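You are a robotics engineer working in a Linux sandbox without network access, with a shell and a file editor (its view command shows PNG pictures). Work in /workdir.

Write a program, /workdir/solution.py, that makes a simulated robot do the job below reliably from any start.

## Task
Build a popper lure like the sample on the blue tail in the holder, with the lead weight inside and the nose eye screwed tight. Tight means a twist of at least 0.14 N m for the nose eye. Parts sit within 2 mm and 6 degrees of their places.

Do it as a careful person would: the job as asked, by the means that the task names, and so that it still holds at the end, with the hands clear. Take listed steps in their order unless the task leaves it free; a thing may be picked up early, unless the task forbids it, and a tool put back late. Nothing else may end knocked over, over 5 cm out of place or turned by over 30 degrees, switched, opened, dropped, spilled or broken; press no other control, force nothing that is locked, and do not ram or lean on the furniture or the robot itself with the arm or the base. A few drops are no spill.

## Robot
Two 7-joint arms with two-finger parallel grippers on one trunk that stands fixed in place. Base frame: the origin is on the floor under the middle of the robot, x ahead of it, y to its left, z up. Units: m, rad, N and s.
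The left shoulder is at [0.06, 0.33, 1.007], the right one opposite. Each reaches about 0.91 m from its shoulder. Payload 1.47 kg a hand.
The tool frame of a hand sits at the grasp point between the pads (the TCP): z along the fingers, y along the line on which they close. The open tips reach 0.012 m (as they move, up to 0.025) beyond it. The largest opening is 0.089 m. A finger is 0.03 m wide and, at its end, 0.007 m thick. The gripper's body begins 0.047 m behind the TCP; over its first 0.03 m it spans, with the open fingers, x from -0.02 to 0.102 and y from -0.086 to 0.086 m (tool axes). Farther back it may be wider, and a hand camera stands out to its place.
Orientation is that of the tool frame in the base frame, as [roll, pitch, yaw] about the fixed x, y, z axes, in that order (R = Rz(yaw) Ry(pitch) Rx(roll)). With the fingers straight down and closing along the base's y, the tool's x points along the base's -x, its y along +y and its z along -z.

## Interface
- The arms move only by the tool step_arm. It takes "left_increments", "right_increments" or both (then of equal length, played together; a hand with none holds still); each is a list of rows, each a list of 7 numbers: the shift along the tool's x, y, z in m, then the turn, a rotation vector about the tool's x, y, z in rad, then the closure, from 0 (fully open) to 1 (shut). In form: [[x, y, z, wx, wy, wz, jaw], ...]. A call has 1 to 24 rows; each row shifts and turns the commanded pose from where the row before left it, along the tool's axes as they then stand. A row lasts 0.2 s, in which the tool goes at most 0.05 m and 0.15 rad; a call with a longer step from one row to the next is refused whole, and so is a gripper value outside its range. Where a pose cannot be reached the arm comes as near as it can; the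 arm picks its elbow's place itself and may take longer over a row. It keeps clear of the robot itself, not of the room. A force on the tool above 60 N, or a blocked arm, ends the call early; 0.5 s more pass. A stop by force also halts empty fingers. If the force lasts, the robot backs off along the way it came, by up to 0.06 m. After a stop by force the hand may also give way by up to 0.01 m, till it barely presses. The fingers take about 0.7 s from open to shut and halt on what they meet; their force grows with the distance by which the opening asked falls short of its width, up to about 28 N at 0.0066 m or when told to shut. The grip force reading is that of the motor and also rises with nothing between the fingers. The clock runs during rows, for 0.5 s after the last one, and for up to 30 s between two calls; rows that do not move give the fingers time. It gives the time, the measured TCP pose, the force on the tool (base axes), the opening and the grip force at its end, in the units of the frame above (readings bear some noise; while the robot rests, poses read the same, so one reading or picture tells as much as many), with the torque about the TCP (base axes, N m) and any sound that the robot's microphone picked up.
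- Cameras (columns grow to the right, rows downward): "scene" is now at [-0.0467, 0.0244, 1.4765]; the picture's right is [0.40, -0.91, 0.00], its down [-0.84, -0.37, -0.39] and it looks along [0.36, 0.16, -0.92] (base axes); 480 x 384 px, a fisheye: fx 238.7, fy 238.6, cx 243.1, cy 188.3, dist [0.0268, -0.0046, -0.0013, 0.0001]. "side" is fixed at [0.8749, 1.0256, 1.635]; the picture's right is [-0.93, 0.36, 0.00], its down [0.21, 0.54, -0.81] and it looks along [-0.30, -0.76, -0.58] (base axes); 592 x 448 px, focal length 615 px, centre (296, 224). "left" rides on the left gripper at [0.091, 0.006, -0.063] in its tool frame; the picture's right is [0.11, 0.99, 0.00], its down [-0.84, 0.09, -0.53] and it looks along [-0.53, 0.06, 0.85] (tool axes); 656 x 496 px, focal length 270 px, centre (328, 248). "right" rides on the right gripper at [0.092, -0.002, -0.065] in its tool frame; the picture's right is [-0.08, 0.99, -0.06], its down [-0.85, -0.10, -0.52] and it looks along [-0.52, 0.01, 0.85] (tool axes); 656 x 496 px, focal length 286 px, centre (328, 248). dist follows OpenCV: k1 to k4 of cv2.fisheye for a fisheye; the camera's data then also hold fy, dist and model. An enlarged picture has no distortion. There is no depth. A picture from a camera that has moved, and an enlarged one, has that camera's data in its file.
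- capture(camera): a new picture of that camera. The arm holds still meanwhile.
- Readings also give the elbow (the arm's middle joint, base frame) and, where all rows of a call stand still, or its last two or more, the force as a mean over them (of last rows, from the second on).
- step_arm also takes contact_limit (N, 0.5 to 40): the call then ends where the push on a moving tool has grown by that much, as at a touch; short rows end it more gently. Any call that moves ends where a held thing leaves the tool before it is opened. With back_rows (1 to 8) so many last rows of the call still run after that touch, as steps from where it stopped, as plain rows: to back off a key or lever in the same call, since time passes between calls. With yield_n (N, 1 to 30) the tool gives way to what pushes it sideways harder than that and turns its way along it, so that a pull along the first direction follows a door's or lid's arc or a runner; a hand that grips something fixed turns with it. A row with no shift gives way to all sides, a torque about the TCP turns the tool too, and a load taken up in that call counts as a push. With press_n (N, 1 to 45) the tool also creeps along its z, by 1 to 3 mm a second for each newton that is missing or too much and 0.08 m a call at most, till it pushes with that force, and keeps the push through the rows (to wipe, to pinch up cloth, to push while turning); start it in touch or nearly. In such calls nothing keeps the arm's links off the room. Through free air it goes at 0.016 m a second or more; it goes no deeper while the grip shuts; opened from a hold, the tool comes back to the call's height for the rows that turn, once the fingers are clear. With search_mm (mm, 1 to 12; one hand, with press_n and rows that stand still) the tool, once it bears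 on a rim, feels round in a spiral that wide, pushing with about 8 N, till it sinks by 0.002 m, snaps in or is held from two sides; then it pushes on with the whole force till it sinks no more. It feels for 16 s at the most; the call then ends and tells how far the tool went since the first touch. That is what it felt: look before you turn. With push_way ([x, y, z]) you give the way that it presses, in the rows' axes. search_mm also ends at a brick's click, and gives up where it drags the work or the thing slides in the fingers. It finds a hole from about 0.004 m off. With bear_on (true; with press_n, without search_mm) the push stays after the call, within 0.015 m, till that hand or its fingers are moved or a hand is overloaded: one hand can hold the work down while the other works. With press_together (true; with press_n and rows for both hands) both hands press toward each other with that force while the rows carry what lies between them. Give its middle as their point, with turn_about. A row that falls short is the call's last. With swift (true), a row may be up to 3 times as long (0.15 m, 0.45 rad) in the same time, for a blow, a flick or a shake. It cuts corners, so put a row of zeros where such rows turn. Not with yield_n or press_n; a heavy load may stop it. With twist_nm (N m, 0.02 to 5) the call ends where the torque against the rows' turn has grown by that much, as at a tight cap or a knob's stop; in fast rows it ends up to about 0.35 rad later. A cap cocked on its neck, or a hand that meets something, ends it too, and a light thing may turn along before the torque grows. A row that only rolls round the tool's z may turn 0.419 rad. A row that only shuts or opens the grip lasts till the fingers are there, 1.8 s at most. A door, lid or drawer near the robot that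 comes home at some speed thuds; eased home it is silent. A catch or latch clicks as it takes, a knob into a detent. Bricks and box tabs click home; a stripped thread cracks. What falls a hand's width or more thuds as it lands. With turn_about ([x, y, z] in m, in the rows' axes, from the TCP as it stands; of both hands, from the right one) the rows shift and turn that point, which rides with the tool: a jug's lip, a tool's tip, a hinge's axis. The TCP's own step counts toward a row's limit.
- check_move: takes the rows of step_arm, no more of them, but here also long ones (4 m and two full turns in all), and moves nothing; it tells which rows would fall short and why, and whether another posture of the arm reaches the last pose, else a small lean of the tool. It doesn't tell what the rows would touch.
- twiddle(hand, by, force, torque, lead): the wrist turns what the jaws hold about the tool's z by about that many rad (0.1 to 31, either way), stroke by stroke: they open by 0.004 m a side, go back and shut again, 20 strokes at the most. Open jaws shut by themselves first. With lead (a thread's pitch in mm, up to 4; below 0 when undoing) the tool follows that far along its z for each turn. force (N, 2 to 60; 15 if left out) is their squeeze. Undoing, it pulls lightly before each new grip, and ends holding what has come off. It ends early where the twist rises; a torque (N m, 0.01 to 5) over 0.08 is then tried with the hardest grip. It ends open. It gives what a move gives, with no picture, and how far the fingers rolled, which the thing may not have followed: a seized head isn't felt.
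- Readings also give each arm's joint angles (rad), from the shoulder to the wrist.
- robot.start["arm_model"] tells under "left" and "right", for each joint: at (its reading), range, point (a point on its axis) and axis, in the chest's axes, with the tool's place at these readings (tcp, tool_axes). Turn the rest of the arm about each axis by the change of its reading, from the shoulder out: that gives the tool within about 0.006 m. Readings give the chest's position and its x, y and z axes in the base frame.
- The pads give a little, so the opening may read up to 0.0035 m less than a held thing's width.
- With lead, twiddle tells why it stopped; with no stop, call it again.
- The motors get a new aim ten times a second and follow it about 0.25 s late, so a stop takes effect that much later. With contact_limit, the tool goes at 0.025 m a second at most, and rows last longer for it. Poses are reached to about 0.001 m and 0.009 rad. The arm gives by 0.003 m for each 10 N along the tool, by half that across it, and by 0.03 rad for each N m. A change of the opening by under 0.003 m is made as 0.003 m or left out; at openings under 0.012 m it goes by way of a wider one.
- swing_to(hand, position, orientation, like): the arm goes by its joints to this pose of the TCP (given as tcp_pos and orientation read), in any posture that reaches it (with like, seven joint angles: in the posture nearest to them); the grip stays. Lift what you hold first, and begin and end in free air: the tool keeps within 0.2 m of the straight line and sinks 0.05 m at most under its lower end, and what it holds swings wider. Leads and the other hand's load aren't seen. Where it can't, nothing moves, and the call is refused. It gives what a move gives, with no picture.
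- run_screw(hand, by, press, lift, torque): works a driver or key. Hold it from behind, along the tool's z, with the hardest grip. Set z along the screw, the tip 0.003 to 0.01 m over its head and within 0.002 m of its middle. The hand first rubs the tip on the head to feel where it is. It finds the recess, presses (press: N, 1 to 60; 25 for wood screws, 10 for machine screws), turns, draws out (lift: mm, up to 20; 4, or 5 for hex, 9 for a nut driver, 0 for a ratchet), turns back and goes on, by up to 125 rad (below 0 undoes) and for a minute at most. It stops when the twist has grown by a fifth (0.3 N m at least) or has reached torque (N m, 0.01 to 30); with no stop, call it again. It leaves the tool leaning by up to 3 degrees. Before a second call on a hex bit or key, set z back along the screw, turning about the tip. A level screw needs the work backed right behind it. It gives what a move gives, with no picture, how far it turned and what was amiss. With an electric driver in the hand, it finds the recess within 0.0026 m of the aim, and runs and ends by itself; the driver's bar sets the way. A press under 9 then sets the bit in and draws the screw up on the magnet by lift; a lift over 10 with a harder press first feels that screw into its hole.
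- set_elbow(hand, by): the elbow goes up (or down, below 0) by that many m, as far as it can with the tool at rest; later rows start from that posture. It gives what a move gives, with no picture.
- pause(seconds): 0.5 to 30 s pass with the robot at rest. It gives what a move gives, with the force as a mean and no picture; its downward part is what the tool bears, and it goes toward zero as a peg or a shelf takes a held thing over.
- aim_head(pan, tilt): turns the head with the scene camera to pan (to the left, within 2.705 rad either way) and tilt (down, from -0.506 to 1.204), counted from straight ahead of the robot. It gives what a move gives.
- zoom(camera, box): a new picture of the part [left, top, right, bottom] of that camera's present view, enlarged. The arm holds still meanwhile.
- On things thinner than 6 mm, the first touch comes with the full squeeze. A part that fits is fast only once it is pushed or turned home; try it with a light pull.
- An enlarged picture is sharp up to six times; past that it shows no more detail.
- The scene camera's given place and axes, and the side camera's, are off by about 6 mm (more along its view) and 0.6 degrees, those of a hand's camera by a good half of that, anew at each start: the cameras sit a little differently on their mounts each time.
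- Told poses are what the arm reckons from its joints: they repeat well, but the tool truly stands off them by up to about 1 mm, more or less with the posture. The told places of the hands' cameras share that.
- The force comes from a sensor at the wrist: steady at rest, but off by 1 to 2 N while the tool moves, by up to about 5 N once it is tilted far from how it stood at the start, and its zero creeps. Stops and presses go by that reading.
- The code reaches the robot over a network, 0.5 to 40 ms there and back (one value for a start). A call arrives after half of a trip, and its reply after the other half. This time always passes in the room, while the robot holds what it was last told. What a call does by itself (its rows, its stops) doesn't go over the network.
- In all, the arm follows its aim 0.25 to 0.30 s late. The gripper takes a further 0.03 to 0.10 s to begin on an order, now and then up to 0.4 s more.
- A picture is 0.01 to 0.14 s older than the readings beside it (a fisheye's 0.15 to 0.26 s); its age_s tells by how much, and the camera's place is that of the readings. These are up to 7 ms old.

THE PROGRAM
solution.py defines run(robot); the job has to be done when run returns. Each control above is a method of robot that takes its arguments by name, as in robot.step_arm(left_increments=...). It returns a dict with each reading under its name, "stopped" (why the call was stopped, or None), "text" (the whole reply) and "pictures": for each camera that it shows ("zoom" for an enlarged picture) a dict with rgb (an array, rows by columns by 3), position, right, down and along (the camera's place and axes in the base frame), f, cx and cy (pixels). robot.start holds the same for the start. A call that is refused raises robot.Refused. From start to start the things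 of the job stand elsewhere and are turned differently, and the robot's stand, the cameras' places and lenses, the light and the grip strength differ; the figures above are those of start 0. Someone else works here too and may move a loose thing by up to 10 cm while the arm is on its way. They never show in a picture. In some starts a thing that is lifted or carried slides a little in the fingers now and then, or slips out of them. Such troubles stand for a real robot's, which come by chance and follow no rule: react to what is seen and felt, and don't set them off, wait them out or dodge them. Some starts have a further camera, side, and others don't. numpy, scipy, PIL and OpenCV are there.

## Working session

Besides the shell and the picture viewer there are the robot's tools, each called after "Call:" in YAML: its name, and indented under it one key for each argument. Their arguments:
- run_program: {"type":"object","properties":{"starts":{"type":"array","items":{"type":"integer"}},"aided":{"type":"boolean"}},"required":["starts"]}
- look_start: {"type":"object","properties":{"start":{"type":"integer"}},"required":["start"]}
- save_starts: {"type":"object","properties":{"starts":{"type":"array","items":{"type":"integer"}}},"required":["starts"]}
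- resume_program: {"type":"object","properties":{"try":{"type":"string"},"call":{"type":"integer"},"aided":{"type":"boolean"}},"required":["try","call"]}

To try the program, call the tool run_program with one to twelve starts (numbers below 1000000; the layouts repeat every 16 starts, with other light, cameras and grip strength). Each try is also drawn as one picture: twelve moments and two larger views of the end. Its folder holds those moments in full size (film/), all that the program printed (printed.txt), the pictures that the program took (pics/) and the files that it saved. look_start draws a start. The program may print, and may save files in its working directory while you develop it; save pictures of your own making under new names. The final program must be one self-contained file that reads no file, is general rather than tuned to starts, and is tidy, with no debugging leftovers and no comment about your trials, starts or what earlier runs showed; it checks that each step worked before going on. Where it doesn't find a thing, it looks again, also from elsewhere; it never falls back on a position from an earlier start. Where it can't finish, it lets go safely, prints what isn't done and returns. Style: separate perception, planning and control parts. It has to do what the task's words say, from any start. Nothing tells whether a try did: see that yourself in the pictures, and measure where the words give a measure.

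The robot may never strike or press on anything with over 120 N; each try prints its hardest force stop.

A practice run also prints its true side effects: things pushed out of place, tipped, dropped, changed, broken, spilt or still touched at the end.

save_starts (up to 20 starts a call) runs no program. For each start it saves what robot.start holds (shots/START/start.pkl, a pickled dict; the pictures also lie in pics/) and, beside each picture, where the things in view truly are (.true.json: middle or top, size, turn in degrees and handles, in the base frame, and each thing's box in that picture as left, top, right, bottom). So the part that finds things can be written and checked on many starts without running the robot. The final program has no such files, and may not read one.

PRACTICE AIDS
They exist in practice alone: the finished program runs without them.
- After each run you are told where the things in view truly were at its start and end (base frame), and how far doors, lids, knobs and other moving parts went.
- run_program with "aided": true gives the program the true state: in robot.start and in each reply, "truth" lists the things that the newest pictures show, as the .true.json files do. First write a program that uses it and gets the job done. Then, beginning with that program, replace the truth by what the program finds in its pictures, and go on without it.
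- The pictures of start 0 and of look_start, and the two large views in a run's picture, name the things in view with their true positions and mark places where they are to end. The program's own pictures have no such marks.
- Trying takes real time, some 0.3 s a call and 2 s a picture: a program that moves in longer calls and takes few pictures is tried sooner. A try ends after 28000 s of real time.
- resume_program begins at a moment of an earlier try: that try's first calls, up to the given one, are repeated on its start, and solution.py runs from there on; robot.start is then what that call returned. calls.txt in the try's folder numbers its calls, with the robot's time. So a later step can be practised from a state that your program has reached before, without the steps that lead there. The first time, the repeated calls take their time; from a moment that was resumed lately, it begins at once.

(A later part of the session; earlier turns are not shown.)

```bash
cd /workdir && grep -v "^   J\|^#\|zoom\|pause\|swing" runs/022_start138/log.txt | cut -c1-200 | sed 's/rows.*->//' | paste - - | sed "s/step_ l//; s/TRUTH//; s/'//g" | cut -c1-230 > tmp/o.txt; grep " 16  p" tmp/o.txt | awk 'NR%3==0'; tail -32 tmp/o.txt
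```

```text
25 t532.7  16  p [ 706.  -100.2 1009.1] F [-0.3, 0.5, -0.2] T [-0.12, -0.02, -0.01] w4.3 g 26.1  	    [(white , 29.0, 0), (silver, -94.0, 0), (red lu, -95.0, 0), (nose e, 101.0, 0), (blue l, -96.0, 0)]
37 t563.2  16  p [ 706.3  -99.6 1008.4] F [-0.3, 0.4, -0.3] T [-0.09, 0.01, -0.01] w22.4 g 27.8  	    [(white , 29.0, 0), (silver, -94.0, 0), (red lu, -95.0, 0), (nose e, -169.0, 0), (blue l, -96.0, 0)]
49 t594.1  16  p [ 706.7 -100.1 1007.5] F [-0.5, -0.1, 0.1] T [-0.05, 0.03, 0.0] w4.3 g 26.4  	    [(white , 30.0, 0), (silver, -93.0, 0), (red lu, -94.0, 0), (nose e, -79.0, 0), (blue l, -96.0, 0)]
115 t676.5  16  p [ 706.7 -100.1 1006.8] F [-0.8, -1.2, -0.3] T [-0.29, -0.01, 0.02] w4.3 g 26.2  	    [(white , 29.0, 0), (silver, -94.0, 0), (red lu, -95.0, 0), (nose e, 101.0, 0), (blue l, -96.0, 0)]
127 t707.5  16  p [ 706.4  -99.8 1007.1] F [-0.8, 0.3, 2.4] T [-0.06, -0.01, 0.03] w22.4 g 28.7  	    [(white , 28.0, 0), (silver, -95.0, 0), (red lu, -95.0, 0), (nose e, -169.0, 0), (blue l, -96.0, 0)]
139 t739.4  16  p [ 706.1 -101.1 1006.1] F [-0.4, -0.8, -0.3] T [-0.26, -0.01, 0.0] w4.3 g 25.6  	    [(white , 28.0, 0), (silver, -95.0, 0), (red lu, -96.0, 0), (nose e, -79.0, 0), (blue l, -96.0, 0)]
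151 t767.7  16  p [ 700.8 -105.3 1006.5] F [-1.5, -0.9, 0.9] T [-0.3, 0.07, -0.04] w22.4 g 27.5 stopped in row 6 (lef	    [(white , 31.0, 1), (silver, -92.0, 1), (red lu, -92.0, 1), (nose e, 79.0, 1), (blue l, -93.0, 1)]
134 t722.9  2  p [ 702.3 -106.  1006.2] F [-0.5, 0.8, 0.1] T [-0.09, -0.03, -0.1] w22.4 g 27.8  	    [(white , 29.0, 0), (silver, -94.0, 0), (red lu, -95.0, 0), (nose e, 101.0, 0), (blue l, -96.0, 0)]
135 t728.6  16  p [ 705.6  -99.9 1006.1] F [-0.9, 0.2, 0.1] T [-0.02, -0.01, 0.04] w22.4 g 28.2  	    [(white , 28.0, 0), (silver, -95.0, 0), (red lu, -95.0, 0), (nose e, 11.0, 0), (blue l, -96.0, 0)]
136 t729.8  2  p [ 706.4  -99.9 1005.8] F [-0.2, 0.5, 0.2] T [-0.03, 0.0, 0.0] w34.8 g 0.0  	    [(white , 28.0, 0), (silver, -95.0, 0), (red lu, -95.0, 0), (nose e, 11.0, 0), (blue l, -96.0, 0)]
137 t733.1  14  p [ 702.2 -106.4 1006.7] F [-0.2, 0.7, 0.2] T [-0.07, 0.0, -0.07] w34.8 g 0.0  	    [(white , 28.0, 0), (silver, -95.0, 0), (red lu, -95.0, 0), (nose e, 11.0, 0), (blue l, -96.0, 0)]
138 t734.5  2  p [ 702.1 -106.1 1005.9] F [-0.4, 0.3, 0.1] T [-0.07, -0.03, -0.05] w4.3 g 25.8  	    [(white , 29.0, 0), (silver, -94.0, 0), (red lu, -94.0, 0), (nose e, 10.0, 0), (blue l, -94.0, 0)]
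139 t739.4  16  p [ 706.1 -101.1 1006.1] F [-0.4, -0.8, -0.3] T [-0.26, -0.01, 0.0] w4.3 g 25.6  	    [(white , 28.0, 0), (silver, -95.0, 0), (red lu, -96.0, 0), (nose e, -79.0, 0), (blue l, -96.0, 0)]
140 t740.7  2  p [ 706.1 -100.  1006.1] F [-0.4, 0.0, -0.5] T [-0.05, -0.03, 0.01] w34.0 g 0.1  	    [(white , 28.0, 0), (silver, -95.0, 0), (red lu, -96.0, 0), (nose e, -79.0, 0), (blue l, -96.0, 0)]
141 t744.1  14  p [ 702.  -106.8 1005.3] F [-0.1, 0.4, -0.5] T [-0.02, -0.07, -0.05] w34.0 g 0.1  	    [(white , 28.0, 0), (silver, -95.0, 0), (red lu, -96.0, 0), (nose e, -79.0, 0), (blue l, -96.0, 0)]
142 t745.2  2  p [ 702.2 -106.  1005.1] F [-0.7, 0.1, -0.3] T [-0.11, -0.06, -0.07] w22.4 g 28.0  	    [(white , 28.0, 0), (silver, -95.0, 0), (red lu, -96.0, 0), (nose e, -79.0, 0), (blue l, -96.0, 0)]
143 t749.8  16  p [ 706.9  -99.6 1005.5] F [-0.3, 0.2, 0.0] T [0.01, 0.05, -0.02] w22.4 g 27.5  	    [(white , 28.0, 0), (silver, -95.0, 0), (red lu, -95.0, 0), (nose e, -169.0, 0), (blue l, -96.0, 0)]
144 t750.9  2  p [ 706.   -99.8 1005.4] F [-0.4, 0.0, -0.1] T [0.0, -0.04, 0.02] w34.8 g 0.0  	    [(white , 28.0, 0), (silver, -95.0, 0), (red lu, -95.0, 0), (nose e, -169.0, 0), (blue l, -96.0, 0)]
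145 t754.2  14  p [ 701.6 -105.9 1006. ] F [-0.8, 0.6, -0.2] T [-0.05, -0.12, -0.07] w34.8 g 0.0  	    [(white , 28.0, 0), (silver, -95.0, 0), (red lu, -95.0, 0), (nose e, -169.0, 0), (blue l, -96.0, 0)]
146 t755.8  2  p [ 702.1 -106.1 1005.1] F [-0.5, 0.1, 0.1] T [-0.08, -0.06, -0.06] w4.3 g 25.9  	    [(white , 29.0, 0), (silver, -94.0, 0), (red lu, -95.0, 0), (nose e, -170.0, 0), (blue l, -96.0, 0)]
147 t759.5  16  p [ 706.7 -100.7 1005.2] F [-0.4, -0.2, 0.1] T [-0.12, 0.0, 0.05] w4.3 g 26.2  	    [(white , 28.0, 0), (silver, -95.0, 0), (red lu, -96.0, 0), (nose e, 101.0, 0), (blue l, -97.0, 0)]
148 t760.7  2  p [ 706.5 -100.6 1005.2] F [-0.3, 0.0, -0.1] T [-0.01, -0.03, 0.02] w34.0 g 0.1  	    [(white , 29.0, 0), (silver, -94.0, 0), (red lu, -95.0, 0), (nose e, 102.0, 0), (blue l, -96.0, 0)]
149 t764.1  14  p [ 702.4 -106.3 1006.5] F [-0.8, 0.4, 0.2] T [-0.04, -0.09, -0.07] w34.0 g 0.1  	    [(white , 29.0, 0), (silver, -94.0, 0), (red lu, -95.0, 0), (nose e, 102.0, 0), (blue l, -96.0, 0)]
150 t765.3  2  p [ 702.4 -106.2 1006.4] F [0.1, 0.3, 1.8] T [-0.1, -0.04, -0.06] w22.4 g 28.0  	    [(white , 29.0, 0), (silver, -94.0, 0), (red lu, -95.0, 0), (nose e, 102.0, 0), (blue l, -96.0, 0)]
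151 t767.7  16  p [ 700.8 -105.3 1006.5] F [-1.5, -0.9, 0.9] T [-0.3, 0.07, -0.04] w22.4 g 27.5 stopped in row 6 (lef	    [(white , 31.0, 1), (silver, -92.0, 1), (red lu, -92.0, 1), (nose e, 79.0, 1), (blue l, -93.0, 1)]
152 t769.3  2  p [ 702.  -105.3 1006.3] F [-0.4, 0.2, 0.1] T [0.0, -0.03, -0.02] w33.5 g 0.0  	    [(white , 31.0, 0), (silver, -92.0, 0), (red lu, -93.0, 0), (nose e, 78.0, 0), (blue l, -93.0, 0)]
153 t770.4  3  p [ 702.4 -104.7 1004.6] F [-0.2, 0.3, -0.3] T [-0.03, -0.05, -0.04] w33.5 g 0.1  	    [(white , 31.0, 0), (silver, -92.0, 0), (red lu, -93.0, 0), (nose e, 78.0, 0), (blue l, -93.0, 0)]
154 t771.8  2  p [ 702.4 -104.7 1004.8] F [-0.4, 0.3, 0.0] T [-0.05, -0.08, -0.04] w22.4 g 27.3  	    [(white , 31.0, 0), (silver, -92.0, 0), (red lu, -93.0, 0), (nose e, 78.0, 0), (blue l, -93.0, 0)]
155 t772.5  1  p [ 702.6 -103.9 1005.1] F [-0.7, 0.0, 0.5] T [-0.11, 0.02, 0.07] w22.4 g 27.9  	    [(white , 27.0, 0), (silver, -96.0, 0), (red lu, -97.0, 0), (nose e, 74.0, 0), (blue l, -97.0, 0)]
156 t773.2  1  p [ 702.8 -103.4 1005.2] F [-0.5, 0.2, 0.0] T [-0.06, -0.03, 0.1] w22.4 g 27.9  	    [(white , 27.0, 0), (silver, -97.0, 0), (red lu, -97.0, 0), (nose e, 70.0, 0), (blue l, -98.0, 0)]
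157 t774.0  1  p [ 703.1 -103.1 1005.3] F [-0.8, -0.2, -0.3] T [-0.03, -0.08, 0.18] w22.4 g 27.6  	    [(white , 26.0, 0), (silver, -97.0, 0), (red lu, -97.0, 0), (nose e, 66.0, 0), (blue l, -98.0, 0)]
158 t774.7  1  p [ 703.6 -103.  1005.4] F [-1.1, 0.5, -0.1] T [-0.08, -0.08, 0.15] w22.4 g 28.2  	    [(white , 26.0, 0), (silver, -97.0, 0), (red lu, -98.0, 0), (nose e, 61.0, 0), (blue l, -98.0, 0)]
159 t775.5  1  p [ 704.1 -102.7 1005.4] F [-0.4, 0.5, -0.2] T [-0.01, -0.01, 0.17] w22.4 g 28.1  	    [(white , 26.0, 0), (silver, -97.0, 0), (red lu, -98.0, 0), (nose e, 57.0, 0), (blue l, -98.0, 0)]
160 t776.2  1  p [ 704.3 -102.3 1005.3] F [-0.7, 0.1, -0.2] T [-0.02, 0.01, 0.22] w22.4 g 28.1  	    [(white , 26.0, 0), (silver, -97.0, 0), (red lu, -98.0, 0), (nose e, 53.0, 0), (blue l, -98.0, 0)]
161 t777.4  2  p [ 704.1 -101.8 1006. ] F [-0.4, 0.3, -0.3] T [-0.05, -0.06, -0.01] w34.8 g 0.0  	    [(white , 29.0, 0), (silver, -94.0, 0), (red lu, -95.0, 0), (nose e, 56.0, 0), (blue l, -95.0, 0)]
162 t778.3  2  p [ 704.  -102.2 1046.5] F [-0.4, 0.2, -0.3] T [-0.03, -0.06, -0.01] w34.8 g 0.0  	    [(white , 29.0, 0), (silver, -94.0, 0), (red lu, -95.0, 0), (nose e, 56.0, 0), (blue l, -95.0, 0)]
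163 t779.2  1  p [ 703.2 -102.4 1071.5] F [-0.6, 0.5, -0.2] T [-0.06, -0.07, -0.03] w34.8 g 0.0  	    [(white , 29.0, 0), (silver, -94.0, 0), (red lu, -95.0, 0), (nose e, 56.0, 0), (blue l, -95.0, 0)]
164 t781.7  6  p [ 595.4 -105.5 1070.9] F [-0.2, 0.4, -0.1] T [-0.03, -0.04, -0.04] w34.8 g 0.0  	    [(white , 29.0, 0), (silver, -94.0, 0), (red lu, -95.0, 0), (nose e, 56.0, 0), (blue l, -95.0, 0)]
165 t783.8  8  p [ 595.6 -105.1  935.8] F [-0.8, 0.2, -0.1] T [0.0, -0.05, -0.04] w88.8 g 0.1  	    [(white , 29.0, 0), (silver, -94.0, 0), (red lu, -95.0, 0), (nose e, 56.0, 0), (blue l, -95.0, 0)]
```

```bash
cd /workdir && grep "^#\|REFUSED" runs/020_start143/log.txt | grep "threaded\|REFUSED\|PRINT\|transfer\|identify\|sample\|solve" | cut -c1-220 | head -24; for n in 138 143; do grep -v "^   J" runs/020_start$n/log.txt | grep -B2 "stopped in row.*held thing" | grep -v "^#" | cut -c1-200; done; grep "^#" runs/020_start138/log.txt | grep "PRINT\|transfer\|identify" | cut -c1-200
```

```text
# 38 solve_mount => [P([1.7 0.  1. ] yaw0.1 tilt0.0), [688.5  91.6 972.3]] 0.0s
# 71 solve_mount => [P([  3.2   1.5 -10.4] yaw0.1 tilt0.2), [688.   90.2 971.9]] 0.1s
# 75 find_sample v75 P([688.   90.2 871.9] yaw-84.9 tilt0.0) => P([786.  111.1 828.3] yaw11.8 tilt90.0) 0.5s
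# 80 identify v80 red head [730.8 276.3 822.9] 0.799 => [0.857, P([730.6 276.3 798.9] yaw0.0 tilt0.0)] 0.4s
# 81 identify v81 white body [687.9 151.1 821.4] 0.799 => [0.961, P([687.8 151.1 798.9] yaw0.0 tilt0.0)] 0.3s
# 82 identify v82 hook collar [655.   26.1 802.9] 0.799 => [0.704, P([655.   26.6 798.9] yaw124.8 tilt0.0)] 0.5s
# 83 identify v83 lead weight [569.1 190.6 808.9] 0.799 => [0.819, P([569.2 190.3 798.9] yaw0.0 tilt0.0)] 0.3s
# 84 identify v84 nose eye [624.7 140.9 803.5] 0.799 => [0.683, P([618.8 125.9 806.4] yaw155.8 tilt100.0)] 0.6s
# 84 transfer  lead weight => T(L P([566.5 193.  834.5] yaw-45.0 tilt142.0) -> P([685.8  93.3 904.5] yaw-54.9 tilt142.0) wire=True) 0.9s
# PRINT 92 Setback with the lead weight: the left hand did not get to its place (stopped in row 5 (left hand): the held thing left the tool; the commanded pose is now the measured one).
# 99 find_sample v99 P([688.   90.2 871.9] yaw-84.9 tilt0.0) => P([785.7 110.7 829.6] yaw12.0 tilt90.0) 0.5s
# 104 identify v104 red head [714.1 251.6 822.9] 0.799 => [0.138, P([746.  243.1 819.9] yaw-110.5 tilt88.0)] 0.4s
# 105 identify v105 red head [738.3 277.4 820.7] 0.799 => [0.824, P([730.8 276.8 798.9] yaw0.0 tilt0.0)] 0.4s
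# 106 identify v106 white body [688.2 151.5 821.4] 0.799 => [0.897, P([688.  151.2 798.9] yaw0.0 tilt0.0)] 0.3s
# 107 identify v107 hook collar [655.8  26.7 802.9] 0.799 => [0.686, P([655.1  26.9 798.9] yaw125.0 tilt0.0)] 0.4s
# 108 identify v108 lead weight [463.   -2.2 808.9] 0.799 => [0.253, P([462.7  -1.6 798.9] yaw0.0 tilt0.0)] 0.3s
# 109 identify v109 lead weight [626.3 139.8 808.9] 0.799 => [0.358, P([618.3 147.2 805.9] yaw71.7 tilt90.0)] 0.3s
# 110 identify v110 lead weight [ 698.7 -217.6  808.9] 0.799 => [0.394, P([ 689.1 -213.3  805.9] yaw115.6 tilt90.0)] 0.3s
# 111 identify v111 lead weight [ 737.5 -291.5  805.9] 0.799 => [0.501, P([ 728.2 -294.9  805.9] yaw115.7 tilt90.0)] 0.3s
# 112 identify v112 lead weight [ 637.  -261.3  805.9] 0.799 => [0.522, P([ 648.8 -257.   805.9] yaw-75.7 tilt90.0)] 0.3s
# 113 identify v113 lead weight [ 508.8 -258.   805.9] 0.799 => [0.332, P([ 518.5 -261.2  805.9] yaw-107.5 tilt90.0)] 0.3s
# 114 identify v114 nose eye [622.6 146.9 803.5] 0.799 => [0.707, P([619.  126.6 806.4] yaw156.0 tilt100.0)] 0.6s
# 115 identify v115 lead weight [463.   -2.2 808.9] 0.799 => [0.243, P([462.6  -1.7 798.9] yaw0.0 tilt0.0)] 0.3s
# 116 identify v116 lead weight [599.  139.3 808.9] 0.799 => [0.568, P([607.4 154.7 805.9] yaw-30.5 tilt90.0)] 0.3s
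116 t140.5 step_ r 2 rows [0. 0. 0. 0. 0. 0.]  -> p [616.4 158.3 858.7] F [-0.1, 0.3, 1.5] T [-0.07, 0.02, -0.01] w41.3 g 27.7  
117 t143.4 step_ r 19 rows [ -23.6  259.3 -223.  -135.8   -0.3  294.8]  -> p [657.4 -26.4 925.9] F [-0.2, 0.9, -0.7] T [-0.08, -0.07, -0.05] w0.0 g 18.6 stopped in row 11 (right hand): the held thing 
--
219 t303.5 step_ l 2 rows [0. 0. 0. 0. 0. 0.]  -> p [708.2  63.9 857.5] F [-0.1, 0.1, 2.2] T [-0.01, -0.08, -0.01] w44.3 g 28.0  
220 t305.8 step_ l 15 rows [  89.7  156.8 -172.9 -365.4    1.7  463.9]  -> p [690.  -16.2 924.1] F [-0.4, 0.1, -0.2] T [-0.01, -0.08, -0.01] w0.0 g 20.9 stopped in row 7 (left hand): the held thing le
91 t96.4 step_ l 2 rows [0. 0. 0. 0. 0. 0.]  -> p [567.  192.8 834.2] F [0.0, 0.1, 0.5] T [0.0, 0.0, 0.01] w13.6 g 27.7  
92 t97.9 step_ l 14 rows [ 225.3  -27.2  -66.  -107.4   -0.3  132.9]  -> p [609.6 159.1 869.4] F [-0.1, 0.2, 0.0] T [-0.02, -0.03, 0.01] w0.0 g 23.4 stopped in row 5 (left hand): the held thing left t
# 82 identify v82 red head [711.9  65.8 824. ] 0.800 => [0.874, P([712.1  65.9 800. ] yaw0.0 tilt0.0)] 0.4s
# 83 identify v83 white body [616.9 159.3 822.5] 0.800 => [0.878, P([617.  159.2 800. ] yaw0.0 tilt0.0)] 0.3s
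# 84 identify v84 hook collar [601.2 -32.9 804. ] 0.800 => [0.766, P([601.4 -32.9 800. ] yaw-74.9 tilt0.0)] 0.4s
# 85 identify v85 lead weight [ 679.8 -239.8  810. ] 0.800 => [0.812, P([ 680.1 -240.1  800. ] yaw0.0 tilt0.0)] 0.3s
# 86 identify v86 nose eye [ 642.4 -130.   804.7] 0.800 => [0.653, P([ 635.1 -144.7  807.5] yaw152.0 tilt100.0)] 0.6s
# 86 transfer  lead weight => T(R P([ 677.4 -242.8  835.7] yaw45.0 tilt142.0) -> P([ 704.9 -108.7  905.7] yaw56.2 tilt142.0) wire=True) 0.9s
# 108 transfer  white body => T(R P([616.  158.2 857.2] yaw45.0 tilt155.0) -> P([ 705.9 -106.7  932.6] yaw26.2 tilt155.0) wire=True) 1.7s
# PRINT 117 Setback with the white body: the right hand did not get to its place (stopped in row 11 (right hand): the held thing left the tool; the commanded pose is now the measured one).
# 128 identify v128 red head [712.3  66.3 824.4] 0.800 => [0.796, P([712.3  65.6 800.4] yaw0.0 tilt0.0)] 0.4s
# 129 identify v129 white body [602.8 -49.7 822.9] 0.800 => [0.320, P([603.4 -49.4 800.4] yaw0.0 tilt0.0)] 0.4s
# 130 identify v130 white body [644.4  35.9 822.9] 0.800 => [0.632, P([650.1  15.  819.1] yaw-168.4 tilt87.0)] 0.3s
# 131 identify v131 hook collar [601.7 -33.  804.4] 0.800 => [0.625, P([601.6 -33.1 800.4] yaw-75.1 tilt0.0)] 0.4s
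# 132 identify v132 nose eye [ 642.9 -130.6  805.1] 0.800 => [0.648, P([ 635.5 -144.7  808. ] yaw153.4 tilt100.0)] 0.6s
# 132 transfer  white body => T(L P([639.8  65.1 832.1] yaw-78.4 tilt130.0) -> P([611.2 187.3 832.1] yaw-78.4 tilt130.0) wire=False) 1.4s
# 145 transfer  white body => T(L P([612.2 182.5 832.7] yaw-78.4 tilt155.0) -> P([ 695.5 -107.8  922. ] yaw-168.8 tilt118.0) wire=True) 0.3s
# 170 transfer  hook collar => T(L P([601.  -30.7 827.3] yaw-75.1 tilt142.0) -> P([ 705.3 -103.7  948.9] yaw-48.8 tilt142.0) wire=True) 1.3s
# 210 transfer  red head => T(L P([708.5  64.6 857.5] yaw15.0 tilt142.0) -> P([ 703.2 -104.3  985.1] yaw-18.8 tilt142.0) wire=True) 1.9s
# PRINT 220 Setback with the red head: the left hand did not get to its place (stopped in row 7 (left hand): the held thing left the tool; the commanded pose is now the measured one).
# 231 identify v231 red head [704.5  11.3 824. ] 0.800 => [0.926, P([704.6  11.5 800. ] yaw0.0 tilt0.0)] 0.4s
# 232 identify v232 nose eye [905.4 -56.3 804.7] 0.800 => [0.215, P([901.9 -70.  800. ] yaw176.5 tilt0.0)] 0.6s
# 233 identify v233 nose eye [912.5 167.9 804.7] 0.800 => [0.220, P([892.3 164.6 800. ] yaw51.1 tilt0.0)] 0.6s
# 234 identify v234 nose eye [ 717.3 -311.2  804.7] 0.800 => [0.311, P([ 730.9 -310.3  800. ] yaw-86.2 tilt0.0)] 0.6s
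# 235 identify v235 nose eye [ 686.2 -325.5  816.5] 0.800 => [0.408, P([ 686.5 -320.4  800. ] yaw-96.9 tilt0.0)] 0.6s
# 236 identify v236 nose eye [944.  -73.8 816.5] 0.800 => [0.264, P([935.5 -76.1 800. ] yaw-5.7 tilt0.0)] 0.6s
# 237 identify v237 nose eye [ 977.4 -129.   816.5] 0.800 => [0.353, P([ 991.5 -124.2  800. ] yaw-11.2 tilt0.0)] 0.6s
# 238 identify v238 nose eye [905.4 -56.3 804.7] 0.800 => [0.233, P([902.3 -70.  800. ] yaw176.6 tilt0.0)] 0.6s
# 239 identify v239 nose eye [912.5 167.9 804.7] 0.800 => [0.223, P([892.5 164.8 800. ] yaw50.8 tilt0.0)] 0.6s
# 240 identify v240 nose eye [ 717.3 -311.2  804.7] 0.800 => [0.311, P([ 730.9 -307.9  800. ] yaw-86.1 tilt0.0)] 0.6s
# 241 identify v241 nose eye [ 686.2 -325.5  816.5] 0.800 => [0.413, P([ 686.6 -320.4  800. ] yaw-96.9 tilt0.0)] 0.6s
# 242 identify v242 nose eye [944.  -73.8 816.5] 0.800 => [0.256, P([943.  -76.5 800. ] yaw-5.6 tilt0.0)] 0.6s
# 243 identify v243 nose eye [ 977.4 -129.   816.5] 0.800 => [0.351, P([ 989.2 -123.8  800. ] yaw-11.5 tilt0.0)] 0.6s
# 251 identify v251 nose eye [ 642.6 -130.1  804.7] 0.800 => [0.618, P([ 634.9 -144.6  807.5] yaw151.8 tilt100.0)] 0.6s
# 251 transfer  red head => T(L P([700.7  11.5 857.5] yaw-0.0 tilt142.0) -> P([ 703.2 -104.3  985.5] yaw-18.8 tilt142.0) wire=True) 1.5s
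# 304 transfer  nose eye => T(R P([ 641.2 -132.9  827.1] yaw61.8 tilt130.0) -> P([617.1 156.2 827.1] yaw91.8 tilt130.0) wire=False) 0.9s
# 318 transfer  nose eye => T(L P([616.6 172.4 825.7] yaw91.8 tilt180.0) -> P([ 684.6 -104.5  994.9] yaw176.2 tilt80.0) wire=True) 0.6s
# PRINT 479 The lure is built and its nose eye is tight.
```

```bash
cd /workdir && wc -l src/* && cat build.sh
```

```text
  100 src/p0_geometry.py
  211 src/p1_shapes.py
  140 src/p2_vision.py
  238 src/p3_scene.py
  113 src/p4_kinematics.py
  245 src/p5_planner.py
  144 src/p6_control.py
  325 src/p7_job.py
 1516 total
#!/bin/bash
# build.sh            -> final program;  build.sh dev [extra.py] -> with logging hook
cat src/p*.py > solution.py
if [ "$1" = dev ]; then cat devhook.py >> solution.py; shift; for f in "$@"; do cat $f >> solution.py; done; fi
python3 -m py_compile solution.py && wc -l solution.py
```

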